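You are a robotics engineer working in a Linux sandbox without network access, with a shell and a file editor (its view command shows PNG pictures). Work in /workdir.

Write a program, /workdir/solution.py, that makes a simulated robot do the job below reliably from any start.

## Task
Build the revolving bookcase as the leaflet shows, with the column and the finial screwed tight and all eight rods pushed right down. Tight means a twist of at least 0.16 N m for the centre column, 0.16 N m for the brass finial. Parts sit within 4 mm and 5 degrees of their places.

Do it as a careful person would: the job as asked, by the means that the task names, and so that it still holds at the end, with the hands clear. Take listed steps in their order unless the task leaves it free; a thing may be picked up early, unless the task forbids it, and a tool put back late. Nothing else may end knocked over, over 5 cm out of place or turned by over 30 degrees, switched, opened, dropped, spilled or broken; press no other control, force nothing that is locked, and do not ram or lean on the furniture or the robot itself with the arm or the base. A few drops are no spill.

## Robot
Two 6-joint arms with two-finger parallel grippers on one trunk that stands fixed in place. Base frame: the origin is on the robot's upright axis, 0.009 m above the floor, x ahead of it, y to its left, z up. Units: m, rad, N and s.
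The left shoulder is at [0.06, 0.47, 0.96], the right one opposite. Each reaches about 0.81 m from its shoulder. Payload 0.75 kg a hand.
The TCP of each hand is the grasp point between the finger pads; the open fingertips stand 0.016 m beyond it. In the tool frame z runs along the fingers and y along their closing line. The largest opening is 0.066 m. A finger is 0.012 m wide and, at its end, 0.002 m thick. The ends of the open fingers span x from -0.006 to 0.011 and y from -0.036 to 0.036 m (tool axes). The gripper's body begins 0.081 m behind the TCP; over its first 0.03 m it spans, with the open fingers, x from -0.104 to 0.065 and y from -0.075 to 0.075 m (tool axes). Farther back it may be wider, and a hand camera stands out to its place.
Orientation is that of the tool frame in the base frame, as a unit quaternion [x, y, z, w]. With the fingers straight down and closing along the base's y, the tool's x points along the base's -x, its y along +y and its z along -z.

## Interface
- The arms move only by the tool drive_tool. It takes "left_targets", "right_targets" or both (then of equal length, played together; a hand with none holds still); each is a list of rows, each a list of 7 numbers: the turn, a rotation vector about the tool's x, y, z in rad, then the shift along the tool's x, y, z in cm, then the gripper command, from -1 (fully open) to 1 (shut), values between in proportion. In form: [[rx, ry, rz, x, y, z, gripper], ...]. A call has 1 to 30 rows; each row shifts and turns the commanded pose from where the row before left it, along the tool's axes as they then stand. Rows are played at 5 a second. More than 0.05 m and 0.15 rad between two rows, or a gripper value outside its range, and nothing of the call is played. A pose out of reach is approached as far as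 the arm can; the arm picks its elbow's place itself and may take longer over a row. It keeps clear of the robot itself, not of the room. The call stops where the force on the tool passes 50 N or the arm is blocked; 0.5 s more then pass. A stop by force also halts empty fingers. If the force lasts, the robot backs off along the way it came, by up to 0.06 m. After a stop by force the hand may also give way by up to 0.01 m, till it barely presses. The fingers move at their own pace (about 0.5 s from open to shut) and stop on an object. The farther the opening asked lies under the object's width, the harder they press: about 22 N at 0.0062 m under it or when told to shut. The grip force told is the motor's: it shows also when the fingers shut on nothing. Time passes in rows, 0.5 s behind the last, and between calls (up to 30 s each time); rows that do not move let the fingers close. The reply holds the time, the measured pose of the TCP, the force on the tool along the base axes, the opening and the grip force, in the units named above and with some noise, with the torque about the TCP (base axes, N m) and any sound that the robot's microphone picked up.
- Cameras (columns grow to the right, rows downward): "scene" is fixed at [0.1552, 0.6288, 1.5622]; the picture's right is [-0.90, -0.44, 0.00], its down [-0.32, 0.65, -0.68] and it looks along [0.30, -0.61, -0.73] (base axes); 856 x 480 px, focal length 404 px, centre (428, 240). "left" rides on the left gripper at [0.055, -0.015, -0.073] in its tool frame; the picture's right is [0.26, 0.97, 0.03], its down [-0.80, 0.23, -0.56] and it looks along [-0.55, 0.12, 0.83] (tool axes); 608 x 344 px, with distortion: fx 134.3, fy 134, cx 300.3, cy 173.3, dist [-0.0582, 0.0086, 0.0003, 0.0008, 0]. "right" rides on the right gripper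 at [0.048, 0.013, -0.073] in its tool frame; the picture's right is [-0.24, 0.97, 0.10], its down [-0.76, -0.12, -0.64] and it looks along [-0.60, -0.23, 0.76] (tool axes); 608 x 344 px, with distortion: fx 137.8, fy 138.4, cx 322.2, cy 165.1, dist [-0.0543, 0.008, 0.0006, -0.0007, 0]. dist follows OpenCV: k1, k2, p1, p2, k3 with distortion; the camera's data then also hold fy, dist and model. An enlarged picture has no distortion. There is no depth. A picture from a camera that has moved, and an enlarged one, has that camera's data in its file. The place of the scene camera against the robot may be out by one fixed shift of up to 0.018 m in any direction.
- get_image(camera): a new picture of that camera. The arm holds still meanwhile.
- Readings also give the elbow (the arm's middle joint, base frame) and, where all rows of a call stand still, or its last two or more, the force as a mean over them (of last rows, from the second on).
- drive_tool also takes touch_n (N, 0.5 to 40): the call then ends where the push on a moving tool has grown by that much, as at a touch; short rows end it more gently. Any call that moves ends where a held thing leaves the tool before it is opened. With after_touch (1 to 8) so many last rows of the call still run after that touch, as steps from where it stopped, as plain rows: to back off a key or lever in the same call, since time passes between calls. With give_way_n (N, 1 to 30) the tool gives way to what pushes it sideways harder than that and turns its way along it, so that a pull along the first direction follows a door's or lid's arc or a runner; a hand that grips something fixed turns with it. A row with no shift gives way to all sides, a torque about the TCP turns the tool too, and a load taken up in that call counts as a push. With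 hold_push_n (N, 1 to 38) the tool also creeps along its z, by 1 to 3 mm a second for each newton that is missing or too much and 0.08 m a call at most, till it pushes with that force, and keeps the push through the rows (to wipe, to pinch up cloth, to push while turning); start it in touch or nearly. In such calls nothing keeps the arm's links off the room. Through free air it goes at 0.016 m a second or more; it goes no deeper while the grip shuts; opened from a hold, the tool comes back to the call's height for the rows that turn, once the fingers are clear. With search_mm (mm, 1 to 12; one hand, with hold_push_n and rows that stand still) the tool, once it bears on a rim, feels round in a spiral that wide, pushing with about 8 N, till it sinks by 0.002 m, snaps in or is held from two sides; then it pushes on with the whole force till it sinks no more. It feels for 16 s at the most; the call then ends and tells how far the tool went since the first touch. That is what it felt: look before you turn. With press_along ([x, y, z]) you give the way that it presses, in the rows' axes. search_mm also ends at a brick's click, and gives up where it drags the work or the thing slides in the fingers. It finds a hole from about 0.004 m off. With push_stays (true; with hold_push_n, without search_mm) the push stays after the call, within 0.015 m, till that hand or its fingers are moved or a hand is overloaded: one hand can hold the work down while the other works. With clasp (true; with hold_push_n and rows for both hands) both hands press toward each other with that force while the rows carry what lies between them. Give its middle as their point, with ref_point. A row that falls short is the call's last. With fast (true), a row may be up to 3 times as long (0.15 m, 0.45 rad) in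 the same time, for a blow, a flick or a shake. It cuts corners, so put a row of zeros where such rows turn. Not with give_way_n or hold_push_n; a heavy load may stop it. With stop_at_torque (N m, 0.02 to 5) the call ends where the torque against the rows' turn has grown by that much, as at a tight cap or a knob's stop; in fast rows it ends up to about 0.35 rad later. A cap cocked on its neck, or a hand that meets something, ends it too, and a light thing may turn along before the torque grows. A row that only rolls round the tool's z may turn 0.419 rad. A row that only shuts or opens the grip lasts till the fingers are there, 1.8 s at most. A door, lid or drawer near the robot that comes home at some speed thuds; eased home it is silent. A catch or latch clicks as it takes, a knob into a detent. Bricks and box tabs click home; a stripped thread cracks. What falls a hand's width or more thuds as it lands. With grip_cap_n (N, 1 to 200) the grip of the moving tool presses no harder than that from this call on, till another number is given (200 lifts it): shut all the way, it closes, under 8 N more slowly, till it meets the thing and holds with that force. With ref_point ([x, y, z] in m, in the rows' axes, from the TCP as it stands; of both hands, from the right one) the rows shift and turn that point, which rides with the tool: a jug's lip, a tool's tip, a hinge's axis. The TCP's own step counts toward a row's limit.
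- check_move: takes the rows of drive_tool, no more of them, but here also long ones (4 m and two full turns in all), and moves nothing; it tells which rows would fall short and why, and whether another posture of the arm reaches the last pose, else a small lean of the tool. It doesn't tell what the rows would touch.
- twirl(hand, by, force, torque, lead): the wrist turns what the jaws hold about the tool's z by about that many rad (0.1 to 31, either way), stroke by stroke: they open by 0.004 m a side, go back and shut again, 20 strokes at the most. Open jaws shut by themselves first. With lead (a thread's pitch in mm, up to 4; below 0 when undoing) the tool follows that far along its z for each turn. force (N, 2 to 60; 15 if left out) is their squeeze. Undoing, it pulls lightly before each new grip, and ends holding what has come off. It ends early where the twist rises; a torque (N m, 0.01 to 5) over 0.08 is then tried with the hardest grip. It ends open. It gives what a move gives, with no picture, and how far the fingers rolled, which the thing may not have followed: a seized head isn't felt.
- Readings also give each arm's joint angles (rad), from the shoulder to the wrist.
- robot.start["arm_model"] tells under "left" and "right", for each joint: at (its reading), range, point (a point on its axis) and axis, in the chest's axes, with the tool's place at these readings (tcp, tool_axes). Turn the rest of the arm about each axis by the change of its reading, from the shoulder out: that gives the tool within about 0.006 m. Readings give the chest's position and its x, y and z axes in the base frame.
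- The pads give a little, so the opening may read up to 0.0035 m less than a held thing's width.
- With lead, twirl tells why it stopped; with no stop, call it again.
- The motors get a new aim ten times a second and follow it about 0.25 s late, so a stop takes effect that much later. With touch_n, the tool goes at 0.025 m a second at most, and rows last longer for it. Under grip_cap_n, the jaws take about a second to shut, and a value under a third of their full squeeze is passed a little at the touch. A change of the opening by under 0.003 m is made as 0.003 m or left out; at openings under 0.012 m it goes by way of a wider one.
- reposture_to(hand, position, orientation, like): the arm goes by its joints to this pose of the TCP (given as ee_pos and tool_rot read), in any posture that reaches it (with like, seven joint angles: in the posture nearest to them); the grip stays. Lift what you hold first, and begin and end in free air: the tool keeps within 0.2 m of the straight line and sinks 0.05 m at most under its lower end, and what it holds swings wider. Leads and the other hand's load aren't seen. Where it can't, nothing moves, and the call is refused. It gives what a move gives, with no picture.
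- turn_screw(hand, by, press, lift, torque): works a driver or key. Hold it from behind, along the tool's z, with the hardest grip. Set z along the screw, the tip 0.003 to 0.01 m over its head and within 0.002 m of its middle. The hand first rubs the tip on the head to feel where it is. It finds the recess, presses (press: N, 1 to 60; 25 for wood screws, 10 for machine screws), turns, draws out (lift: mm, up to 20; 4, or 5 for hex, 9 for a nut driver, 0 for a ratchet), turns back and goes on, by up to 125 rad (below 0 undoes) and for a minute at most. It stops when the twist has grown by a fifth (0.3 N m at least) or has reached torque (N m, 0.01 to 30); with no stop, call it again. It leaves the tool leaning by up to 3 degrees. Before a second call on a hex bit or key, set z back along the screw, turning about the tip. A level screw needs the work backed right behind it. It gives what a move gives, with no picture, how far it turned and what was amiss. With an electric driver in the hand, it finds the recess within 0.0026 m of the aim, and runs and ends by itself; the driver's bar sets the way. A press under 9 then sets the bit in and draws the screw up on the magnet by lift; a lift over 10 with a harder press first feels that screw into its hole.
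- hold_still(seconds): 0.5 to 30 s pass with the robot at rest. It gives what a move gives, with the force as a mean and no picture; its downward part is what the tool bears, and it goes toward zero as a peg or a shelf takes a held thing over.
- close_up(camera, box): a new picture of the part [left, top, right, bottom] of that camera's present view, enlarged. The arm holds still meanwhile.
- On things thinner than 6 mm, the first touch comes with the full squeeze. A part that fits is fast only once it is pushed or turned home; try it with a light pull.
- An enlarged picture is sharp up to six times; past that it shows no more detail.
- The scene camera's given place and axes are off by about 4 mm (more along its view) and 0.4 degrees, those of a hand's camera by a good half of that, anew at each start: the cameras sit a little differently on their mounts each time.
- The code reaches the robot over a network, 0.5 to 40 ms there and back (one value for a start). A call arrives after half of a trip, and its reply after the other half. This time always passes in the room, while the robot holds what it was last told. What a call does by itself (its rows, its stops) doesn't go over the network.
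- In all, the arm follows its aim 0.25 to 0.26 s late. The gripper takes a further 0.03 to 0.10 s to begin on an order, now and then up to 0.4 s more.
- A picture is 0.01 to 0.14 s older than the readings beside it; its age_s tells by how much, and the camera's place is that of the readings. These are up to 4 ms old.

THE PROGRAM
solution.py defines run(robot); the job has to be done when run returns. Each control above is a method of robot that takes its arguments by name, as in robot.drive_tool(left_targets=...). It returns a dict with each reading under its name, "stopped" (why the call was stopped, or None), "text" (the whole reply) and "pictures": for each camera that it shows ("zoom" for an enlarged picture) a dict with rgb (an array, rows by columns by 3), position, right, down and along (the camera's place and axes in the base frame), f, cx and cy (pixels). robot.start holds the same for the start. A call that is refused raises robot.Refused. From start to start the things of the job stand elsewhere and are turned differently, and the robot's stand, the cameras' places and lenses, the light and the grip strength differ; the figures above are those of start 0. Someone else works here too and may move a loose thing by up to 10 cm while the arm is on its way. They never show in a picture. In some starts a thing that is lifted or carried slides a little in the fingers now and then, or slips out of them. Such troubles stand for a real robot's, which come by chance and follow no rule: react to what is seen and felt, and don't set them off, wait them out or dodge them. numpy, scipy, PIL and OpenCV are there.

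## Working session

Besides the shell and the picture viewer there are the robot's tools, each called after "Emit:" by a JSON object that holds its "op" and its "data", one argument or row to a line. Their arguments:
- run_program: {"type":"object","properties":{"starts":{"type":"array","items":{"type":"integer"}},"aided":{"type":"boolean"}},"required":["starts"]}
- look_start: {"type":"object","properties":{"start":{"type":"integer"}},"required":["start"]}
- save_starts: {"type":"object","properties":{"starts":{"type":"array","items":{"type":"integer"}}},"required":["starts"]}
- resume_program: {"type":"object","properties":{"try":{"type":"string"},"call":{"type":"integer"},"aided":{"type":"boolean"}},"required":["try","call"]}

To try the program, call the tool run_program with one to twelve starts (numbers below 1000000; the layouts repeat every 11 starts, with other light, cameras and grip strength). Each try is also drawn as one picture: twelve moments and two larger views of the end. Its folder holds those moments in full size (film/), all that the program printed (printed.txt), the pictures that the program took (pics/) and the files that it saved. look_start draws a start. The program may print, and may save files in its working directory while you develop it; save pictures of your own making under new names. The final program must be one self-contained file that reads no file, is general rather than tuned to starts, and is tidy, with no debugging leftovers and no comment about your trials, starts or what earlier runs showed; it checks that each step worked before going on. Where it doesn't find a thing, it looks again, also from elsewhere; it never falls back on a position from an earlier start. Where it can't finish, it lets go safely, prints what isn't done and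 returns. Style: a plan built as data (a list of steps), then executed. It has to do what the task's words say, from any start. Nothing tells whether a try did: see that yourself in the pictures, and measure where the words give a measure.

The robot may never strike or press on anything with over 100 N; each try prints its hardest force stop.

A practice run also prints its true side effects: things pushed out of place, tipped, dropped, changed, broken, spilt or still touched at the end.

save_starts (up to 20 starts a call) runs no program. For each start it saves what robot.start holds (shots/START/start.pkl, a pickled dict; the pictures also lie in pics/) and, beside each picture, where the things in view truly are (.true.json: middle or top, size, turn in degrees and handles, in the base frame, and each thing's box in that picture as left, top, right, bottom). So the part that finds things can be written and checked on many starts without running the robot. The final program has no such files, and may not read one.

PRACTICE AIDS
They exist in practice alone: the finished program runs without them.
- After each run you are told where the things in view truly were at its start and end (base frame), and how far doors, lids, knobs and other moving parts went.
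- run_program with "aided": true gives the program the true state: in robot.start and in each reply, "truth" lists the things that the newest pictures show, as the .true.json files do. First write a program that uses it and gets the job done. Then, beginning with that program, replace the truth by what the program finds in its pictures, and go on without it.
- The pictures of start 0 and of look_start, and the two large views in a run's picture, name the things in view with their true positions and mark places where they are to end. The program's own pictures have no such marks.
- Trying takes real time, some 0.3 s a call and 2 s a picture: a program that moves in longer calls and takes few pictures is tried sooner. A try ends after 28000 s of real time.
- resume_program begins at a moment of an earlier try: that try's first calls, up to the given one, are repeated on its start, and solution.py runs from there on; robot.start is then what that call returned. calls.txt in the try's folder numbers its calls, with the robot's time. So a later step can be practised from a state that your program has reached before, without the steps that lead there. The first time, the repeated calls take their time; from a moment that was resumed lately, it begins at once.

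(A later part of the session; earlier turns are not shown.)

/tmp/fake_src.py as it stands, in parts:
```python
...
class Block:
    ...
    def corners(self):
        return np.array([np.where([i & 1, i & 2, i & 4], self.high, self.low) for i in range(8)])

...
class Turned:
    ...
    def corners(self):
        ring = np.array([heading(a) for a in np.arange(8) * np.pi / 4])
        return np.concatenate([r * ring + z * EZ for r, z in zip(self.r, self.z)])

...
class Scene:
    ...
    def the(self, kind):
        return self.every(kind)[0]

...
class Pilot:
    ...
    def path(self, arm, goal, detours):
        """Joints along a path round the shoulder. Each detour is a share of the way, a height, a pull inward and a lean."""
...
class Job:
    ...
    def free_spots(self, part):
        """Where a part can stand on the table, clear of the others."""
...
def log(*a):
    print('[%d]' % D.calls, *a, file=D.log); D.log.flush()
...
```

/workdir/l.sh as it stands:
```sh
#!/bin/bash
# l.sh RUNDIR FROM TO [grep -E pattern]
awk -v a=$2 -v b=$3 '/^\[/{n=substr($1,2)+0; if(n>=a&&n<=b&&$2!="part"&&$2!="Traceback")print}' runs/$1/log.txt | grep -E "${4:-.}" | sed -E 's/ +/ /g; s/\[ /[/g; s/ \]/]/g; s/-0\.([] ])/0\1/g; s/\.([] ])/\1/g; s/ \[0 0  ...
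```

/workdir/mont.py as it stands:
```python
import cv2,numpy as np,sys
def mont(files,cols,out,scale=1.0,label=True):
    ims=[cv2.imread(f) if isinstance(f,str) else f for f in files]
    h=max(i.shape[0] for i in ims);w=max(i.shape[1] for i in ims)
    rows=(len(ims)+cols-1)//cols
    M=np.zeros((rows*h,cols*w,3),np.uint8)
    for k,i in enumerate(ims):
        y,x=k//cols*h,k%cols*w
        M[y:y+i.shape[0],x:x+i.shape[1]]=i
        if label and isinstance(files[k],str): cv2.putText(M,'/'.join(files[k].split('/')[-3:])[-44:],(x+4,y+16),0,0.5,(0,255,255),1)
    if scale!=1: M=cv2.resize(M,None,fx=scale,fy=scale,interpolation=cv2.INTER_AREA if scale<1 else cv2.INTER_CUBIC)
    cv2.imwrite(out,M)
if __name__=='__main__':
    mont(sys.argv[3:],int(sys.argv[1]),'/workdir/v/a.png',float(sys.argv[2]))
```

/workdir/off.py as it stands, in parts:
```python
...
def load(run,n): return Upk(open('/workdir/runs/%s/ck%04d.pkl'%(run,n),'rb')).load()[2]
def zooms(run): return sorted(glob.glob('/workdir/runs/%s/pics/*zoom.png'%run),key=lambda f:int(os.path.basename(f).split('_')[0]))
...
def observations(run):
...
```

Emit:
{"op": "run_program", "data": {
  "starts": [99,100,101,102,103,104,105,106,107,108,109,110]
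}}

```text
start 99: the program ran to its end; ended at 3167 s after 2093 calls; force stops 0; side effects: none; picture: runs/029_start99/film.png
truly, at the start (base frame, m): bookcase foot middle [0.53, -0.109, 0.774], turned 161.0 degrees; bearing ring middle [0.274, -0.015, 0.735], turned -139.0 degrees; grooved shelf middle [0.351, 0.274, 0.75], turned -85.0 degrees; partition middle [0.539, 0.309, 0.815], turned -80.0 degrees; partition middle [0.585, 0.318, 0.815], turned -80.0 degrees; partition middle [0.563, 0.175, 0.815], turned -80.0 degrees; partition middle [0.609, 0.183, 0.815], turned -80.0 degrees; top board middle [0.333, -0.352, 0.744], turned -92.0 degrees; gallery rod middle [0.514, -0.269, 0.828], turned -77.0 degrees; gallery rod middle [0.558, -0.259, 0.828], turned -77.0 degrees; gallery rod middle [0.525, -0.316, 0.828], turned -77.0 degrees; gallery rod middle [0.569, -0.306, 0.828], turned -77.0 degrees; gallery rod middle [0.537, -0.364, 0.828], turned -77.0 degrees; gallery rod middle [0.58, -0.354, 0.828], turned -77.0 degrees; gallery rod middle [0.548, -0.412, 0.828], turned -77.0 degrees; gallery rod middle [0.591, -0.401, 0.828], turned -77.0 degrees
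truly, at the end (base frame, m): bookcase foot middle [0.347, 0.024, 0.774], turned 133.0 degrees; bearing ring middle [0.346, 0.024, 0.761], turned -172.0 degrees; grooved shelf middle [0.347, 0.025, 0.785], turned -159.0 degrees; partition middle [0.308, 0.056, 0.852], turned -69.0 degrees; partition middle [0.379, 0.063, 0.852], turned -159.0 degrees; partition middle [0.385, -0.007, 0.852], turned -69.0 degrees; partition middle [0.315, -0.014, 0.852], turned 21.0 degrees; top board middle [0.347, 0.025, 0.945], turned 112.0 degrees; gallery rod middle [0.416, 0.111, 0.866], turned -147.0 degrees; gallery rod middle [0.278, -0.062, 0.866], turned 37.0 degrees; gallery rod middle [0.471, -0.029, 0.866], turned 129.0 degrees; gallery rod middle [0.223, 0.079, 0.866], turned -55.0 degrees; gallery rod middle [0.293, -0.099, 0.866], turned 68.0 degrees; gallery rod middle [0.401, 0.148, 0.866], turned -67.0 degrees; gallery rod middle [0.434, -0.044, 0.866], turned 157.0 degrees; gallery rod middle [0.26, 0.094, 0.866], turned -28.0 degrees
The bookcase is built.

start 100: the program ran to its end; ended at 3185 s after 2169 calls; force stops 0; side effects: none; picture: runs/029_start100/film.png
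truly, at the start (base frame, m): bookcase foot middle [0.453, 0.025, 0.782], turned -102.0 degrees; bearing ring middle [0.293, 0.059, 0.741], turned -9.0 degrees; grooved shelf middle [0.358, 0.34, 0.757], turned -86.0 degrees; partition middle [0.512, 0.407, 0.827], turned -87.0 degrees; partition middle [0.562, 0.41, 0.827], turned -87.0 degrees; partition middle [0.52, 0.26, 0.827], turned -87.0 degrees; partition middle [0.57, 0.263, 0.827], turned -87.0 degrees; top board middle [0.408, -0.282, 0.751], turned 16.0 degrees; gallery rod middle [0.578, -0.121, 0.841], turned -93.0 degrees; gallery rod middle [0.626, -0.123, 0.841], turned -93.0 degrees; gallery rod middle [0.575, -0.173, 0.841], turned -93.0 degrees; gallery rod middle [0.623, -0.176, 0.841], turned -93.0 degrees; gallery rod middle [0.572, -0.226, 0.841], turned -93.0 degrees; gallery rod middle [0.621, -0.228, 0.841], turned -93.0 degrees; gallery rod middle [0.57, -0.279, 0.841], turned -93.0 degrees; gallery rod middle [0.618, -0.281, 0.841], turned -93.0 degrees
truly, at the end (base frame, m): bookcase foot middle [0.357, 0.039, 0.782], turned -104.0 degrees; bearing ring middle [0.357, 0.04, 0.768], turned 41.0 degrees; grooved shelf middle [0.357, 0.04, 0.795], turned 21.0 degrees; partition middle [0.399, 0.006, 0.867], turned 111.0 degrees; partition middle [0.323, -0.002, 0.867], turned 21.0 degrees; partition middle [0.315, 0.074, 0.867], turned -69.0 degrees; partition middle [0.391, 0.082, 0.867], turned -159.0 degrees; top board middle [0.357, 0.039, 0.967], turned 20.0 degrees; gallery rod middle [0.297, -0.093, 0.882], turned 36.0 degrees; gallery rod middle [0.225, 0.099, 0.882], turned -55.0 degrees; gallery rod middle [0.49, -0.021, 0.882], turned 125.0 degrees; gallery rod middle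 [0.281, -0.053, 0.882], turned 11.0 degrees; gallery rod middle [0.418, 0.172, 0.882], turned -145.0 degrees; gallery rod middle [0.45, -0.036, 0.882], turned 127.0 degrees; gallery rod middle [0.265, 0.115, 0.882], turned -63.0 degrees; gallery rod middle [0.433, 0.132, 0.882], turned -146.0 degrees
finial screwed tight: the finial is not where it was
The bookcase is built.

start 101: the program ran to its end; ended at 2124 s after 1295 calls; force stops 0; side effects: none; picture: runs/029_start101/film.png
truly, at the start (base frame, m): bookcase foot middle [0.545, -0.105, 0.776], turned -130.0 degrees; bearing ring middle [0.424, -0.283, 0.738], turned 14.0 degrees; grooved shelf middle [0.413, 0.197, 0.752], turned -99.0 degrees; partition middle [0.605, 0.239, 0.817], turned -84.0 degrees; partition middle [0.652, 0.244, 0.817], turned -84.0 degrees; partition middle [0.62, 0.104, 0.817], turned -84.0 degrees; partition middle [0.666, 0.109, 0.817], turned -84.0 degrees; top board middle [0.395, -0.455, 0.746], turned -93.0 degrees; gallery rod middle [0.573, -0.29, 0.83], turned -98.0 degrees; gallery rod middle [0.617, -0.297, 0.83], turned -98.0 degrees; gallery rod middle [0.566, -0.339, 0.83], turned -98.0 degrees; gallery rod middle [0.61, -0.345, 0.83], turned -98.0 degrees; gallery rod middle [0.559, -0.387, 0.83], turned -98.0 degrees; gallery rod middle [0.603, -0.393, 0.83], turned -98.0 degrees; gallery rod middle [0.552, -0.435, 0.83], turned -98.0 degrees; gallery rod middle [0.596, -0.441, 0.83], turned -98.0 degrees
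truly, at the end (base frame, m): bearing ring middle [0.344, 0.029, 0.763], turned -20.0 degrees; grooved shelf middle [0.344, 0.029, 0.788], turned 82.0 degrees; partition middle [0.391, 0.046, 0.854], turned 172.0 degrees; partition middle [0.37, -0.02, 0.852], turned 82.0 degrees; partition middle [0.327, 0.074, 0.855], turned -98.0 degrees; partition middle [0.298, 0.002, 0.854], turned -8.0 degrees; top board middle [0.44, -0.177, 0.776], turned -115.0 degrees; gallery rod middle [0.573, -0.29, 0.83], turned -98.0 degrees; gallery rod middle [0.617, -0.297, 0.83], turned -98.0 degrees; gallery rod middle [0.566, -0.339, 0.83], turned -98.0 degrees; gallery rod middle [0.61, -0.345, 0.83], turned -98.0 degrees; gallery rod middle [0.559, -0.387, 0.83], turned -98.0 degrees; gallery rod middle [0.603, -0.393, 0.83], turned -98.0 degrees; gallery rod middle [0.552, -0.435, 0.83], turned -98.0 degrees; gallery rod middle [0.596, -0.441, 0.83], turned -98.0 degrees; centre column middle [0.344, 0.029, 0.889], turned -128.0 degrees
top board on the pin: stopped in row 20 (right hand): the held thing left the tool; the commanded pose is now the measured one
top board on the pin: the top is not where it was
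top board on the pin: the top is not where it was
top board on the pin: the top is not where it was
top board on the pin: the top is not where it was
top board on the pin: the top is not where it was
Not done: top board on the pin; rod 1 pushed down; rod 2 pushed down; rod 3 pushed down; rod 4 pushed down; rod 5 pushed down; rod 6 pushed down; rod 7 pushed down; rod 8 pushed down; finial screwed tight; everything in its place

start 102: the program ran to its end; ended at 1688 s after 1259 calls; force stops 0; side effects: none; picture: runs/029_start102/film.png
truly, at the start (base frame, m): bookcase foot middle [0.435, -0.101, 0.78], turned 0.0 degrees; bearing ring middle [0.492, 0.032, 0.743], turned -14.0 degrees; grooved shelf middle [0.357, 0.253, 0.757], turned -86.0 degrees; partition middle [0.509, 0.299, 0.819], turned -69.0 degrees; partition middle [0.551, 0.315, 0.819], turned -69.0 degrees; partition middle [0.555, 0.177, 0.819], turned -69.0 degrees; partition middle [0.597, 0.193, 0.819], turned -69.0 degrees; top board middle [0.379, -0.384, 0.751], turned -161.0 degrees; gallery rod middle [0.531, -0.262, 0.832], turned -81.0 degrees; gallery rod middle [0.574, -0.256, 0.832], turned -81.0 degrees; gallery rod middle [0.538, -0.309, 0.832], turned -81.0 degrees; gallery rod middle [0.581, -0.302, 0.832], turned -81.0 degrees; gallery rod middle [0.545, -0.355, 0.832], turned -81.0 degrees; gallery rod middle [0.588, -0.348, 0.832], turned -81.0 degrees; gallery rod middle [0.552, -0.401, 0.832], turned -81.0 degrees; gallery rod middle [0.595, -0.395, 0.832], turned -81.0 degrees
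truly, at the end (base frame, m): bookcase foot middle [0.34, 0.025, 0.78], turned -7.0 degrees; bearing ring middle [0.341, 0.025, 0.767], turned 2.0 degrees; grooved shelf middle [0.341, 0.026, 0.791], turned 170.0 degrees; partition middle [0.386, 0.042, 0.855], turned 170.0 degrees; partition middle [0.358, -0.019, 0.855], turned -100.0 degrees; partition middle [0.319, 0.071, 0.855], turned -100.0 degrees; partition middle [0.296, 0.009, 0.855], turned -10.0 degrees; top board middle [0.34, 0.025, 0.945], turned 170.0 degrees; gallery rod middle [0.531, -0.262, 0.832], turned -81.0 degrees; gallery rod middle [0.574, -0.256, 0.832], turned -81.0 degrees; gallery rod middle [0.538, -0.309, 0.832], turned -81.0 degrees; gallery rod middle [0.581, -0.302, 0.832], turned -81.0 degrees; gallery rod middle [0.545, -0.355, 0.832], turned -81.0 degrees; gallery rod middle [0.588, -0.348, 0.832], turned -81.0 degrees; gallery rod middle [0.241, -0.012, 0.869], turned -11.0 degrees; gallery rod middle [0.595, -0.395, 0.832], turned -81.0 degrees
ring on the spindle: the ring is not where it was
shelf on the spindle: stopped in row 5 (left hand): the held thing left the tool; the commanded pose is now the measured one
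column screwed tight: stopped in row 15 (left hand): the held thing left the tool; the commanded pose is now the measured one
rod 1 pushed down: the rod is not as it was in the fingers
rod 1 pushed down: the rod is not as it was in the fingers
rod 1 pushed down: the rod is not as it was in the fingers
rod 1 pushed down: the rod is not as it was in the fingers
rod 1 pushed down: the rod is not as it was in the fingers
rod 1 pushed down: the rod is not as it was in the fingers
Not done: rod 1 pushed down; rod 2 pushed down; rod 3 pushed down; rod 4 pushed down; rod 5 pushed down; rod 6 pushed down; rod 7 pushed down; rod 8 pushed down; finial screwed tight; everything in its place

start 103: the program ran to its end; ended at 3569 s after 2371 calls; force stops 0; side effects: none; picture: runs/029_start103/film.png
truly, at the start (base frame, m): bookcase foot middle [0.551, 0.019, 0.786], turned 8.0 degrees; bearing ring middle [0.343, 0.182, 0.748], turned -100.0 degrees; grooved shelf middle [0.418, 0.331, 0.763], turned -96.0 degrees; partition middle [0.608, 0.432, 0.826], turned -95.0 degrees; partition middle [0.654, 0.429, 0.826], turned -95.0 degrees; partition middle [0.597, 0.299, 0.826], turned -95.0 degrees; partition middle [0.643, 0.295, 0.826], turned -95.0 degrees; top board middle [0.356, -0.248, 0.757], turned -176.0 degrees; gallery rod middle [0.534, -0.215, 0.839], turned -93.0 degrees; gallery rod middle [0.577, -0.217, 0.839], turned -93.0 degrees; gallery rod middle [0.531, -0.263, 0.839], turned -93.0 degrees; gallery rod middle [0.575, -0.265, 0.839], turned -93.0 degrees; gallery rod middle [0.528, -0.31, 0.839], turned -93.0 degrees; gallery rod middle [0.572, -0.313, 0.839], turned -93.0 degrees; gallery rod middle [0.526, -0.358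, 0.839], turned -93.0 degrees; gallery rod middle [0.57, -0.36, 0.839], turned -93.0 degrees
truly, at the end (base frame, m): bookcase foot middle [0.348, 0.036, 0.786], turned 10.0 degrees; bearing ring middle [0.348, 0.036, 0.773], turned -15.0 degrees; grooved shelf middle [0.347, 0.036, 0.797], turned 83.0 degrees; partition middle [0.393, 0.055, 0.862], turned 173.0 degrees; partition middle [0.302, 0.017, 0.862], turned -7.0 degrees; partition middle [0.366, -0.009, 0.862], turned 83.0 degrees; partition middle [0.329, 0.081, 0.862], turned -97.0 degrees; top board middle [0.347, 0.036, 0.954], turned 83.0 degrees; gallery rod middle [0.39, -0.063, 0.877], turned 86.0 degrees; gallery rod middle [0.248, -0.006, 0.877], turned -9.0 degrees; gallery rod middle [0.452, 0.118, 0.877], turned -175.0 degrees; gallery rod middle [0.242, -0.045, 0.877], turned 10.0 degrees; gallery rod middle [0.305, 0.136, 0.877], turned -101.0 degrees; gallery rod middle [0.429, -0.069, 0.877], turned 95.0 degrees; gallery rod middle [0.266, 0.141, 0.877], turned -81.0 degrees; gallery rod middle [0.447, 0.079, 0.877], turned -171.0 degrees
partitions upright: the pictures do not show how the partition sits
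everything in its place: the pictures do not show how the partition sits
everything in its place: the pictures do not show how the partition sits
everything in its place: the pictures do not show how the partition sits
everything in its place: the pictures do not show how the partition sits
The bookcase is built.

start 104: the program ran to its end; ended at 164 s after 115 calls; force stops 0; side effects: none; picture: runs/029_start104/film.png
truly, at the start (base frame, m): bookcase foot middle [0.541, -0.154, 0.789], turned -99.0 degrees; bearing ring middle [0.383, -0.139, 0.751], turned -19.0 degrees; grooved shelf middle [0.367, 0.204, 0.766], turned -79.0 degrees; partition middle [0.597, 0.195, 0.83], turned -109.0 degrees; partition middle [0.641, 0.18, 0.83], turned -109.0 degrees; partition middle [0.553, 0.068, 0.83], turned -109.0 degrees; partition middle [0.597, 0.053, 0.83], turned -109.0 degrees; top board middle [0.391, -0.406, 0.76], turned -84.0 degrees; gallery rod middle [0.558, -0.291, 0.843], turned -96.0 degrees; gallery rod middle [0.602, -0.296, 0.843], turned -96.0 degrees; gallery rod middle [0.556, -0.338, 0.843], turned -96.0 degrees; gallery rod middle [0.597, -0.345, 0.843], turned -96.0 degrees; gallery rod middle [0.551, -0.389, 0.843], turned -96.0 degrees; gallery rod middle [0.592, -0.392, 0.843], turned -96.0 degrees; gallery rod middle [0.546, -0.434, 0.843], turned -96.0 degrees; gallery rod middle [0.588, -0.438, 0.843], turned -96.0 degrees
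truly, at the end (base frame, m): bookcase foot middle [0.541, -0.154, 0.789], turned -99.0 degrees; bearing ring middle [0.383, -0.139, 0.751], turned -19.0 degrees; grooved shelf middle [0.367, 0.204, 0.766], turned -79.0 degrees; partition middle [0.597, 0.195, 0.83], turned -109.0 degrees; partition middle [0.641, 0.18, 0.83], turned -109.0 degrees; partition middle [0.553, 0.068, 0.83], turned -109.0 degrees; partition middle [0.597, 0.053, 0.83], turned -109.0 degrees; top board middle [0.391, -0.406, 0.76], turned -84.0 degrees; gallery rod middle [0.558, -0.291, 0.843], turned -96.0 degrees; gallery rod middle [0.602, -0.296, 0.843], turned -96.0 degrees; gallery rod middle [0.556, -0.338, 0.843], turned -96.0 degrees; gallery rod middle [0.597, -0.345, 0.843], turned -96.0 degrees; gallery rod middle [0.551, -0.389, 0.843], turned -96.0 degrees; gallery rod middle [0.592, -0.392, 0.843], turned -96.0 degrees; gallery rod middle [0.546, -0.434, 0.843], turned -96.0 degrees; gallery rod middle [0.588, -0.438, 0.843], turned -96.0 degrees
FAILED ValueError('zero-size array to reduction operation minimum which has no identity')

start 105: the program ran to its end; ended at 181 s after 135 calls; force stops 0; side effects: none; picture: runs/029_start105/film.png
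truly, at the start (base frame, m): bookcase foot middle [0.507, 0.05, 0.781], turned -171.0 degrees; bearing ring middle [0.337, 0.05, 0.743], turned -158.0 degrees; grooved shelf middle [0.323, 0.388, 0.758], turned -88.0 degrees; partition middle [0.51, 0.408, 0.822], turned -87.0 degrees; partition middle [0.556, 0.411, 0.822], turned -87.0 degrees; partition middle [0.518, 0.273, 0.822], turned -87.0 degrees; partition middle [0.564, 0.276, 0.822], turned -87.0 degrees; top board middle [0.34, -0.238, 0.752], turned 93.0 degrees; gallery rod middle [0.493, -0.136, 0.835], turned -91.0 degrees; gallery rod middle [0.538, -0.137, 0.835], turned -91.0 degrees; gallery rod middle [0.492, -0.184, 0.835], turned -91.0 degrees; gallery rod middle [0.537, -0.185, 0.835], turned -91.0 degrees; gallery rod middle [0.491, -0.232, 0.835], turned -91.0 degrees; gallery rod middle [0.536, -0.233, 0.835], turned -91.0 degrees; gallery rod middle [0.49, -0.28, 0.835], turned -91.0 degrees; gallery rod middle [0.535, -0.281, 0.835], turned -91.0 degrees
truly, at the end (base frame, m): bookcase foot middle [0.507, 0.05, 0.781], turned -171.0 degrees; bearing ring middle [0.337, 0.05, 0.743], turned -158.0 degrees; grooved shelf middle [0.323, 0.388, 0.758], turned -88.0 degrees; partition middle [0.51, 0.408, 0.822], turned -87.0 degrees; partition middle [0.556, 0.411, 0.822], turned -87.0 degrees; partition middle [0.518, 0.273, 0.822], turned -87.0 degrees; partition middle [0.564, 0.276, 0.822], turned -87.0 degrees; top board middle [0.34, -0.238, 0.752], turned 93.0 degrees; gallery rod middle [0.493, -0.136, 0.835], turned -91.0 degrees; gallery rod middle [0.538, -0.137, 0.835], turned -91.0 degrees; gallery rod middle [0.492, -0.184, 0.835], turned -91.0 degrees; gallery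 rod middle [0.537, -0.185, 0.835], turned -91.0 degrees; gallery rod middle [0.491, -0.232, 0.835], turned -91.0 degrees; gallery rod middle [0.536, -0.233, 0.835], turned -91.0 degrees; gallery rod middle [0.49, -0.28, 0.835], turned -91.0 degrees; gallery rod middle [0.535, -0.281, 0.835], turned -91.0 degrees
make room: the column is not where it was
make room: the column is out of reach
make room: the column is out of reach
make room: the column is out of reach
make room: the column is out of reach
make room: the column is out of reach
Not done: make room; foot within reach; ring on the spindle; shelf on the spindle; column screwed tight; partition 1 in its groove; partition 2 in its groove; partition 3 in its groove; partition 4 in its groove; partitions upright; top board on the pin; rod 1 pushed down; rod 2 pushed down; rod 3 pushed down; rod 4 pushed down; rod 5 pushed down; rod 6 pushed down; rod 7 pushed down; rod 8 pushed down; finial screwed tight; everything in its place

start 106: the program ran to its end; ended at 3538 s after 2333 calls; force stops 0; side effects: none; picture: runs/029_start106/film.png
truly, at the start (base frame, m): bookcase foot middle [0.531, 0.0, 0.781], turned 80.0 degrees; bearing ring middle [0.268, -0.002, 0.74], turned 40.0 degrees; grooved shelf middle [0.357, 0.282, 0.755], turned -94.0 degrees; partition middle [0.525, 0.379, 0.825], turned -83.0 degrees; partition middle [0.575, 0.385, 0.825], turned -83.0 degrees; partition middle [0.544, 0.233, 0.825], turned -83.0 degrees; partition middle [0.594, 0.239, 0.825], turned -83.0 degrees; top board middle [0.298, -0.295, 0.749], turned -96.0 degrees; gallery rod middle [0.544, -0.232, 0.84], turned -99.0 degrees; gallery rod middle [0.592, -0.239, 0.84], turned -99.0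 degrees; gallery rod middle [0.536, -0.284, 0.84], turned -99.0 degrees; gallery rod middle [0.584, -0.291, 0.84], turned -99.0 degrees; gallery rod middle [0.529, -0.336, 0.84], turned -99.0 degrees; gallery rod middle [0.576, -0.343, 0.84], turned -99.0 degrees; gallery rod middle [0.521, -0.387, 0.84], turned -99.0 degrees; gallery rod middle [0.568, -0.395, 0.84], turned -99.0 degrees
truly, at the end (base frame, m): bookcase foot middle [0.344, 0.038, 0.781], turned 82.0 degrees; bearing ring middle [0.343, 0.038, 0.767], turned 132.0 degrees; grooved shelf middle [0.343, 0.038, 0.793], turned -53.0 degrees; partition middle [0.322, -0.012, 0.865], turned 37.0 degrees; partition middle [0.294, 0.059, 0.865], turned -53.0 degrees; partition middle [0.364, 0.088, 0.865], turned -143.0 degrees; partition middle [0.393, 0.017, 0.865], turned 127.0 degrees; top board middle [0.344, 0.039, 0.965], turned -55.0 degrees; gallery rod middle [0.2, 0.062, 0.881], turned -42.0 degrees; gallery rod middle [0.32, -0.105, 0.881], turned 48.0 degrees; gallery rod middle [0.392, 0.147, 0.881], turned -157.0 degrees; gallery rod middle [0.295, -0.07, 0.881], turned 33.0 degrees; gallery rod middle [0.487, 0.015, 0.881], turned 128.0 degrees; gallery rod middle [0.235, 0.087, 0.881], turned -39.0 degrees; gallery rod middle [0.452, -0.01, 0.881], turned 120.0 degrees; gallery rod middle [0.367, 0.182, 0.881], turned -110.0 degrees
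top board on the pin: stopped in row 7 (right hand): the held thing left the tool; the commanded pose is now the measured one
top board on the pin: a pose is out of reach
rod 4 pushed down: stopped in row 11 (right hand): the held thing left the tool; the commanded pose is now the measured one
everything in its place: the pictures do not show how the partition sits
everything in its place: the pictures do not show how the partition sits
everything in its place: the pictures do not show how the partition sits
The bookcase is built.

start 107: the program ran to its end; ended at 1898 s after 1204 calls; force stops 0; side effects: rv rack tipped; picture: runs/029_start107/film.png
truly, at the start (base frame, m): bookcase foot middle [0.536, -0.029, 0.784], turned -30.0 degrees; bearing ring middle [0.336, -0.144, 0.745], turned -148.0 degrees; grooved shelf middle [0.346, 0.267, 0.76], turned -90.0 degrees; partition middle [0.523, 0.365, 0.826], turned -88.0 degrees; partition middle [0.571, 0.366, 0.826], turned -88.0 degrees; partition middle [0.527, 0.225, 0.826], turned -88.0 degrees; partition middle [0.575, 0.226, 0.826], turned -88.0 degrees; top board middle [0.328, -0.32, 0.754], turned -86.0 degrees; gallery rod middle [0.498, -0.233, 0.84], turned -77.0 degrees; gallery rod middle [0.543, -0.223, 0.84], turned -77.0 degrees; gallery rod middle [0.509, -0.282, 0.84], turned -77.0 degrees; gallery rod middle [0.554, -0.272, 0.84], turned -77.0 degrees; gallery rod middle [0.52, -0.331, 0.84], turned -77.0 degrees; gallery rod middle [0.565, -0.321, 0.84], turned -77.0 degrees; gallery rod middle [0.531, -0.379, 0.84], turned -77.0 degrees; gallery rod middle [0.576, -0.369, 0.84], turned -77.0 degrees
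truly, at the end (base frame, m): bookcase foot middle [0.337, 0.035, 0.784], turned -39.0 degrees; bearing ring middle [0.337, 0.035, 0.771], turned -161.0 degrees; grooved shelf middle [0.336, 0.035, 0.796], turned -126.0 degrees; partition middle [0.377, 0.243, 0.744], turned 18.0 degrees; partition middle [0.281, 0.036, 0.864], turned -36.0 degrees; partition middle [0.413, 0.266, 0.755], turned -107.0 degrees; partition middle [0.342, 0.086, 0.864], turned -127.0 degrees; top board middle [0.328, -0.32, 0.754], turned -86.0 degrees; gallery rod middle [0.498, -0.233, 0.84], turned -77.0 degrees; gallery rod middle [0.543, -0.223, 0.84], turned -77.0 degrees; gallery rod middle [0.509, -0.282, 0.84], turned -77.0 degrees; gallery rod middle [0.554, -0.272, 0.84], turned -77.0 degrees; gallery rod middle [0.52, -0.331, 0.84], turned -77.0 degrees; gallery rod middle [0.565, -0.321, 0.84], turned -77.0 degrees; gallery rod middle [0.531, -0.379, 0.84], turned -77.0 degrees; gallery rod middle [0.576, -0.369, 0.84], turned -77.0 degrees
partition 1 in its groove: stopped in row 27 (left hand): the held thing left the tool; the commanded pose is now the measured one
partition 3 in its groove: the partition is not where it was
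partition 3 in its groove: the partition is not where it was
partition 3 in its groove: the partition is not where it was
partition 3 in its groove: the partition is not where it was
partition 3 in its groove: the partition is not where it was
partition 3 in its groove: the partition is not where it was
Not done: partition 3 in its groove; partition 4 in its groove; partitions upright; top board on the pin; rod 1 pushed down; rod 2 pushed down; rod 3 pushed down; rod 4 pushed down; rod 5 pushed down; rod 6 pushed down; rod 7 pushed down; rod 8 pushed down; finial screwed tight; everything in its place

start 108: the program ran to its end; ended at 3195 s after 2177 calls; force stops 0; side effects: none; picture: runs/029_start108/film.png
truly, at the start (base frame, m): bookcase foot middle [0.522, -0.013, 0.775], turned 5.0 degrees; bearing ring middle [0.36, 0.01, 0.736], turned 110.0 degrees; grooved shelf middle [0.405, 0.334, 0.751], turned -94.0 degrees; partition middle [0.566, 0.341, 0.817], turned -85.0 degrees; partition middle [0.613, 0.344, 0.817], turned -85.0 degrees; partition middle [0.577, 0.203, 0.817], turned -85.0 degrees; partition middle [0.624, 0.207, 0.817], turned -85.0 degrees; top board middle [0.383, -0.316, 0.745], turned 88.0 degrees; gallery rod middle [0.546, -0.178, 0.83], turned -91.0 degrees; gallery rod middle [0.591, -0.182, 0.83], turned -91.0 degrees; gallery rod middle [0.545, -0.227, 0.83], turned -91.0 degrees; gallery rod middle [0.591, -0.228, 0.83], turned -91.0 degrees; gallery rod middle [0.544, -0.276, 0.83], turned -91.0 degrees; gallery rod middle [0.59, -0.277, 0.83], turned -91.0 degrees; gallery rod middle [0.543, -0.325, 0.83], turned -91.0 degrees; gallery rod middle [0.588, -0.326, 0.83], turned -91.0 degrees
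truly, at the end (base frame, m): bookcase foot middle [0.347, 0.041, 0.775], turned -45.0 degrees; bearing ring middle [0.347, 0.041, 0.762], turned 13.0 degrees; grooved shelf middle [0.348, 0.041, 0.787], turned -163.0 degrees; partition middle [0.311, 0.076, 0.854], turned -73.0 degrees; partition middle [0.383, 0.078, 0.854], turned -163.0 degrees; partition middle [0.385, 0.007, 0.854], turned 107.0 degrees; partition middle [0.314, 0.004, 0.854], turned 17.0 degrees; top board middle [0.347, 0.041, 0.948], turned 107.0 degrees; gallery rod middle [0.43, -0.034, 0.869], turned 106.0 degrees; gallery rod middle [0.272, -0.041, 0.869], turned 20.0 degrees; gallery rod middle [0.411, 0.162, 0.869], turned -154.0 degrees; gallery rod middle [0.284, -0.08, 0.869], turned 18.0 degrees; gallery rod middle [0.227, 0.104, 0.869], turned -61.0 degrees; gallery rod middle [0.468, -0.022, 0.869], turned 119.0 degrees; gallery rod middle [0.265, 0.116, 0.869], turned -70.0 degrees; gallery rod middle [0.423, 0.124, 0.869], turned -151.0 degrees
The bookcase is built.

start 109: the program ran to its end; ended at 171 s after 113 calls; force stops 0; side effects: none; picture: runs/029_start109/film.png
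truly, at the start (base frame, m): bookcase foot middle [0.534, -0.046, 0.774], turned 46.0 degrees; bearing ring middle [0.254, 0.04, 0.735], turned 62.0 degrees; grooved shelf middle [0.373, 0.274, 0.75], turned -76.0 degrees; partition middle [0.563, 0.374, 0.816], turned -93.0 degrees; partition middle [0.61, 0.372, 0.816], turned -93.0 degrees; partition middle [0.556, 0.236, 0.816], turned -93.0 degrees; partition middle [0.604, 0.233, 0.816], turned -93.0 degrees; top board middle [0.366, -0.375, 0.744], turned -101.0 degrees; gallery rod middle [0.539, -0.246, 0.83], turned -85.0 degrees; gallery rod middle [0.585, -0.243, 0.83], turned -85.0 degrees; gallery rod middle [0.543, -0.296, 0.83], turned -85.0 degrees; gallery rod middle [0.589, -0.292, 0.83], turned -85.0 degrees; gallery rod middle [0.547, -0.345, 0.83], turned -85.0 degrees; gallery rod middle [0.593, -0.342, 0.83], turned -85.0 degrees; gallery rod middle [0.552, -0.395, 0.83], turned -85.0 degrees; gallery rod middle [0.597, -0.391, 0.83], turned -85.0 degrees
truly, at the end (base frame, m): bookcase foot middle [0.534, -0.046, 0.774], turned 46.0 degrees; bearing ring middle [0.254, 0.04, 0.735], turned 62.0 degrees; grooved shelf middle [0.373, 0.274, 0.75], turned -76.0 degrees; partition middle [0.563, 0.374, 0.816], turned -93.0 degrees; partition middle [0.61, 0.372, 0.816], turned -93.0 degrees; partition middle [0.556, 0.236, 0.816], turned -93.0 degrees; partition middle [0.604, 0.233, 0.816], turned -93.0 degrees; top board middle [0.366, -0.375, 0.744], turned -101.0 degrees; gallery rod middle [0.539, -0.246, 0.83], turned -85.0 degrees; gallery rod middle [0.585, -0.243, 0.83], turned -85.0 degrees; gallery rod middle [0.543, -0.296, 0.83], turned -85.0 degrees; gallery rod middle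 [0.589, -0.292, 0.83], turned -85.0 degrees; gallery rod middle [0.547, -0.345, 0.83], turned -85.0 degrees; gallery rod middle [0.593, -0.342, 0.83], turned -85.0 degrees; gallery rod middle [0.552, -0.395, 0.83], turned -85.0 degrees; gallery rod middle [0.597, -0.391, 0.83], turned -85.0 degrees
FAILED ValueError('zero-size array to reduction operation minimum which has no identity')

start 110: the program ran to its end; ended at 3425 s after 2357 calls; force stops 0; side effects: none; picture: runs/029_start110/film.png
truly, at the start (base frame, m): bookcase foot middle [0.53, -0.109, 0.774], turned 161.0 degrees; bearing ring middle [0.274, -0.015, 0.735], turned -139.0 degrees; grooved shelf middle [0.351, 0.274, 0.75], turned -85.0 degrees; partition middle [0.539, 0.309, 0.815], turned -80.0 degrees; partition middle [0.585, 0.318, 0.815], turned -80.0 degrees; partition middle [0.563, 0.175, 0.815], turned -80.0 degrees; partition middle [0.609, 0.183, 0.815], turned -80.0 degrees; top board middle [0.333, -0.352, 0.744], turned -92.0 degrees; gallery rod middle [0.514, -0.269, 0.828], turned -77.0 degrees; gallery rod middle [0.558, -0.259, 0.828], turned -77.0 degrees; gallery rod middle [0.525, -0.316, 0.828], turned -77.0 degrees; gallery rod middle [0.569, -0.306, 0.828], turned -77.0 degrees; gallery rod middle [0.537, -0.364, 0.828], turned -77.0 degrees; gallery rod middle [0.58, -0.354, 0.828], turned -77.0 degrees; gallery rod middle [0.548, -0.412, 0.828], turned -77.0 degrees; gallery rod middle [0.591, -0.401, 0.828], turned -77.0 degrees
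truly, at the end (base frame, m): bookcase foot middle [0.341, 0.036, 0.774], turned 134.0 degrees; bearing ring middle [0.341, 0.036, 0.761], turned 1.0 degrees; grooved shelf middle [0.341, 0.036, 0.785], turned 123.0 degrees; partition middle [0.364, 0.081, 0.852], turned -147.0 degrees; partition middle [0.386, 0.014, 0.852], turned 123.0 degrees; partition middle [0.319, -0.008, 0.852], turned -147.0 degrees; partition middle [0.297, 0.059, 0.852], turned -56.0 degrees; top board middle [0.341, 0.036, 0.945], turned 34.0 degrees; gallery rod middle [0.389, 0.135, 0.866], turned -129.0 degrees; gallery rod middle [0.292, -0.063, 0.866], turned 47.0 degrees; gallery rod middle [0.241, 0.085, 0.866], turned -56.0 degrees; gallery rod middle [0.44, -0.012, 0.866], turned 144.0 degrees; gallery rod middle [0.208, 0.062, 0.866], turned -8.0 degrees; gallery rod middle [0.473, 0.01, 0.866], turned -140.0 degrees; gallery rod middle [0.367, 0.169, 0.866], turned -87.0 degrees; gallery rod middle [0.315, -0.097, 0.866], turned 97.0 degrees
ring on the spindle: the ring is not where it was
everything in its place: the pictures do not show how the partition sits
The bookcase is built.
```

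```bash
cd /workdir; for s in 104 109; do grep -A14 Traceback runs/029_start$s/log.txt | tail -1 >/dev/null; grep -B12 "^ValueError" runs/029_start$s/log.txt | grep File | tail -3; grep -E "search|STEP" runs/029_start$s/log.txt | cut -c1-150; done; ./l.sh 029_start105 0 200 "search|STEP|SETB|take|column"
```

```text
  File "solution.py", line 2022, in fetch
  File "solution.py", line 1533, in onward
[0] STEP 0 find the parts t 0 cpu 0
[10]  search shelf ('0.92', array([357.5, 211.4, 738. ]), 11, 0, 0.96)
[11]  search top ('1.00', array([ 384.1, -400.8,  738.1]), 6, 0, 0.96)
[12]  search rack ('0.99', array([589. , 128. , 738.1]), 71, 0, 0.962)
[13]  search stand ('0.91', array([ 567.5, -361.4,  738.1]), 84, 0, 0.948)
[14]  search foot ('0.98', array([ 534.2, -149.9,  738.1]), 0, 0, 0.961)
[15]  search column ('0.97', array([387.4, -89.9, 755.9]), 99, 90, 0.956)
[16]  search ring ('0.90', array([ 376.3, -135.1,  738.1]), 0, 0, 0.956)
[17]  search finial ('0.95', array([ 286.9, -202. ,  738.1]), 0, 0, 0.979)
[17] STEP 1 calibrate the arms t 21 cpu 11
[92] STEP 2 find the hidden parts t 152 cpu 15
[115] STEP 3 make room t 162 cpu 16
  File "solution.py", line 2022, in fetch
  File "solution.py", line 1533, in onward
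[0] STEP 0 find the parts t 0 cpu 0
[11]  search shelf ('0.90', array([358.9, 275.6, 738. ]), 14, 0, 0.97)
[12]  search top ('1.00', array([ 357.3, -359.9,  738. ]), 79, 0, 0.972)
[13]  search rack ('0.99', array([566.8, 306.3, 738. ]), 87, 0, 0.971)
[14]  search stand ('0.98', array([ 555.1, -304.2,  738.1]), 95, 0, 0.973)
[15]  search foot ('0.96', array([520.3, -36.8, 738.1]), 0, 0, 0.972)
[17]  search column ('0.87', array([318. ,  85.2, 755.8]), -74, 90, 0.967)
[18]  search ring ('0.86', array([245.5,  47. , 738. ]), 0, 0, 0.962)
[19]  search finial ('0.90', array([ 296.3, -140.1,  738. ]), 0, 0, 0.979)
[19] STEP 1 calibrate the arms t 23 cpu 11
[90] STEP 2 find the hidden parts t 160 cpu 15
[113] STEP 3 make room t 170 cpu 17
[0] STEP 0 find the parts t 0 cpu 0
[10] search shelf ('.87', array([322.6, 387.4, 738]), 1, 0, .962)
[11] search top ('.98', array([335 , -237.3, 738]), 3, 0, .96)
[12] search rack ('.97', array([534.1, 336.1, 737.9]), 93, 0, .958)
[13] search stand ('.96', array([508.8, -209.9, 737.9]), 89, 0, .955)
[14] search foot ('.94', array([502.6, 47.3, 738]), 0, 0, .962)
[16] search column ('.88', array([397.7, 184.8, 755.7]), 5, 90, .954)
[16] obs scene column .87 (.87 n218 s.3) [.6 2.2 .1]
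[17] search ring ('.82', array([332.9, 47.2, 737.9]), 0, 0, .957)
[18] search finial ('.90', array([257.3, 61.1, 737.9]), 0, 0, .969)
[18] STEP 1 calibrate the arms t 19 cpu 11
[88] STEP 2 find the hidden parts t 145 cpu 15
[107] obs scene column .88 (.88 n219 s.5)
[110] STEP 3 make room t 152 cpu 17
[110] take column [399.8 188.3 755.2] left 2.15 dir [87 0 -50] [-8.4 0 72.6]
[113] obs left column .00 (.00 n166 s.0) (.00 n166 s.0)
[114] obs scene column .00 (.00 n191 s.1) (.00 n209 s1.0)
[115] obs right column .00 (.00 n145 s.1) (.01 n147 s.3)
[115] SETBACK the column is not where it was confirm <- seize <- take <- fetch <- make_room <- act
[119] obs scene column .00 (.00 n219 s.0) (.00 n223 s1.1)
[120] obs left column .00 (.00 n127 s.0) (.00 n127 s.0)
[121] obs right column .00 (.00 n151 s.0) (.01 n153 s.6)
[130] search column ('.85', array([320.9, 98.9, 755.9]), 150, 90, .96)
[130] obs scene column .84 (.84 n241 s.6) [.3 .6 0] [0 0 .1]
[130] STEP 3 make room t 177 cpu 20
[130] SETBACK the column is out of reach fetch <- make_room <- act
[131] obs scene column .83 (.83 n241 s.5)
[131] STEP 3 make room t 177 cpu 20
[131] SETBACK the column is out of reach fetch <- make_room <- act
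[132] obs scene column .83 (.83 n241 s.6)
[132] STEP 3 make room t 177 cpu 20
[132] SETBACK the column is out of reach fetch <- make_room <- act
[133] obs scene column .83 (.83 n241 s.7)
[133] STEP 3 make room t 177 cpu 21
[133] SETBACK the column is out of reach fetch <- make_room <- act
[134] obs scene column .82 (.82 n241 s.5)
[134] STEP 3 make room t 177 cpu 21
[134] SETBACK the column is out of reach fetch <- make_room <- act
[135] obs scene column .83 (.83 n241 s.5)
```

```bash
cd /workdir && cat off.py; cat > top.py <<'E'
"""top.py RUN:N ... : plan view of the belief at checkpoints"""
from off import *
def plan_view(job,extra=()):
    im=np.full((480,1100,3),255,np.uint8);px=lambda p:np.rint(np.c_[550-700*np.atleast_2d(p)[:,1],560-700*np.atleast_2d(p)[:,0]]).astype(np.int32)
    if job.bare is not None:
        for p in px(job.bare): cv2.circle(im,tuple(map(int,p)),2,(0,200,0),-1)
    for p in job.scene.parts:
        cv2.polylines(im,[cv2.convexHull(px(p.corners()))],True,(0,0,160),1)
    if job.site is not None: cv2.circle(im,tuple(map(int,px(job.site)[0])),int(700*.156*job.belief.size),(255,0,0),1)
    for a in job.scene.arms: cv2.circle(im,tuple(map(int,px(a.shoulder)[0])),int(700*.53),(160,160,160),1)
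    cv2.line(im,(0,int(560-700*.175)),(1100,int(560-700*.175)),(0,0,0),1)
    for p in px(np.reshape(extra,(-1,3))): cv2.circle(im,tuple(map(int,p)),4,(255,0,255),1)
    return im
if __name__=='__main__':
    ims=[]
    for a in sys.argv[1:]:
        r,n=a.split(':');job=load(r,int(n));ims.append(plan_view(job,job.free_spots(job.scene.the('column'))))
    cv2.imwrite('v/a.png',cv2.resize(np.vstack(ims),None,fx=.8,fy=.8,interpolation=cv2.INTER_AREA))
E
timeout 100 python3 top.py 029_start104:115 029_start109:113 029_start105:130
```

```text
"""offline helpers: src + z_dev loaded, checkpoints and saved pictures"""
import sys,glob,os,json
src=''.join(open(f).read() for f in sorted(glob.glob('/workdir/src/*.py')))+open('/workdir/z_dev.py').read()
open('/tmp/off_src.py','w').write(src)
exec(compile(src,'/tmp/off_src.py','exec'),globals())
from mont import mont
np.set_printoptions(precision=2)
D.log=open('/tmp/off_log.txt','w')
def load(run,n): return Upk(open('/workdir/runs/%s/ck%04d.pkl'%(run,n),'rb')).load()[2]
def zooms(run): return sorted(glob.glob('/workdir/runs/%s/pics/*zoom.png'%run),key=lambda f:int(os.path.basename(f).split('_')[0]))
def pic(f):
    p=json.load(open(f[:-3]+'json'));p['rgb']=cv2.imread(f)[:,:,::-1];return p
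def draw(view,bodies,others=(),k=1,spacing=5):
    im=cv2.resize(np.clip(view.rgb,0,255).astype(np.uint8)[:,:,::-1],None,fx=k,fy=k,interpolation=cv2.INTER_CUBIC).copy()
    for b in bodies:
        e=Edges(view,b,[o for o in list(bodies)+list(others) if o is not b],spacing)
        if not len(e): continue
        e.scan(4);off,sc=e.match(1.5)
        for p,o,s in zip(e.pixels,off,sc):
            g=(abs(o)<1.5)*ramp(s,.1,.35)
            cv2.circle(im,tuple(int(x) for x in np.round(((p+0.5)*k-0.5)*16)),16,(0,int(255*g),int(255*(1-g))),-1,cv2.LINE_AA,4)
    return im
class Cam:
    def __init__(s,o): s.gains,s.frame,s.name,s.place=o['gains'],o['frame'],o['cam'],o['frame'][:3,3]
def observations(run):
    out=[];f=open('/workdir/runs/%s/obs.pkl'%run,'rb');Z=zooms(run)
    while True:
        try: out.append(Upk(f).load())
        except EOFError: break
    fs=[json.load(open(z[:-3]+'json'))['f'] for z in Z]
    for k0 in range(len(Z)):
        if all(o['k']+k0<len(Z) and abs(fs[o['k']+k0]-o['f'])<.2 for o in out[:20]): break
    else: raise Exception('no match %d %d'%(len(Z),out[-1]['k']))
    out=[o for o in out if o['k']+k0<len(Z)]
    for o in out: o['file']=Z[o['k']+k0];o['run']=run
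    return out
def view_of(o): return View(pic(o['file']),Cam(o))
def screens_of(o): return [Body(k,F.astype(float),s) for k,F,s in o['screens']]
```

View /workdir/v/a.png

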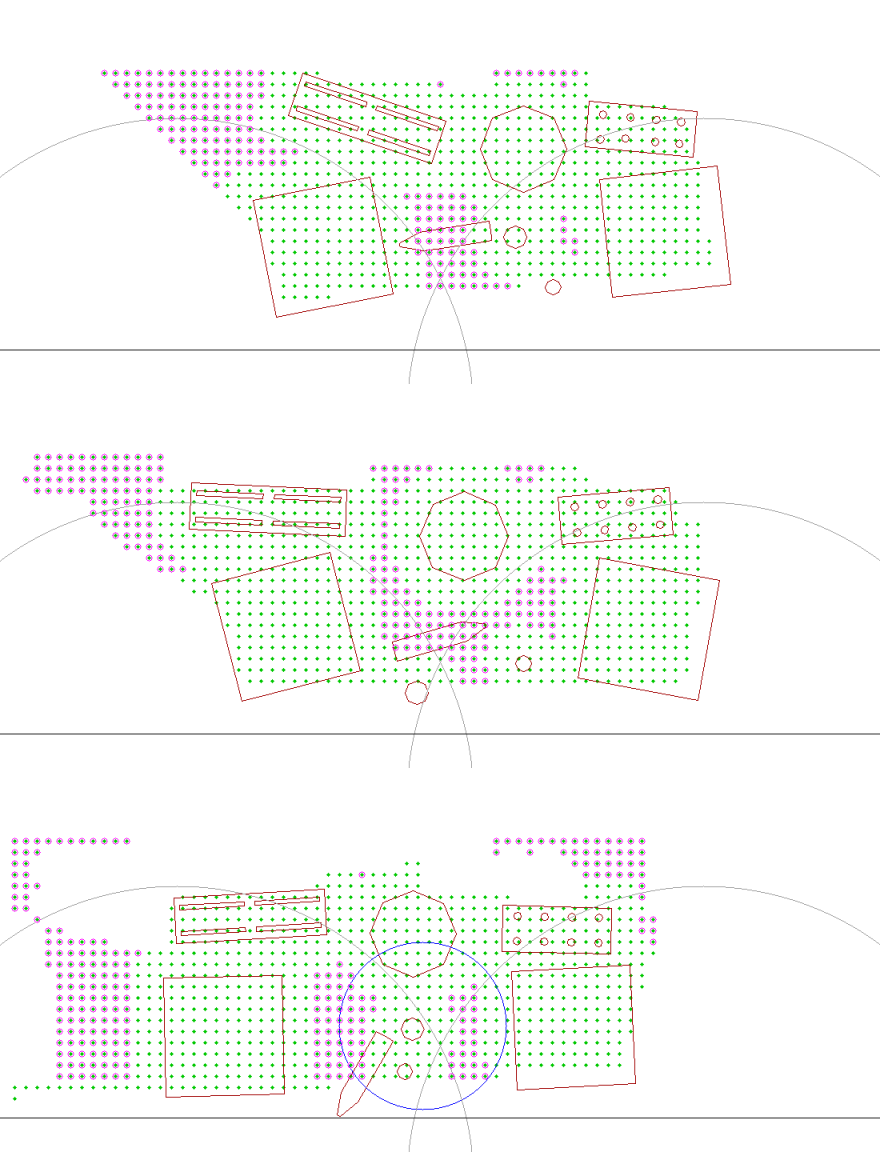

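```bash
cd /workdir && cat > /tmp/t.py <<'E'
import sys; sys.path.insert(0,'/workdir')
from off import *
ims=[]
for s in (104,109,105,101,102,107):
    r='029_start%d'%s
    n=[int(l.split(']')[0][1:]) for l in open('runs/%s/log.txt'%r) if 'STEP 3' in l][0]
    O=[o for o in observations(r) if o['n']<=n];Z=zooms(r);f=Z[Z.index(O[-1]['file'])+1];print(s,n,f)
    ims.append(cv2.imread(f))
mont(ims,2,'v/a.png',.75)
E
timeout 200 python3 /tmp/t.py
```

```text
104 115 /workdir/runs/029_start104/pics/135_zoom.png
109 113 /workdir/runs/029_start109/pics/133_zoom.png
105 110 /workdir/runs/029_start105/pics/129_zoom.png
101 117 /workdir/runs/029_start101/pics/139_zoom.png
102 114 /workdir/runs/029_start102/pics/134_zoom.png
107 111 /workdir/runs/029_start107/pics/131_zoom.png
```

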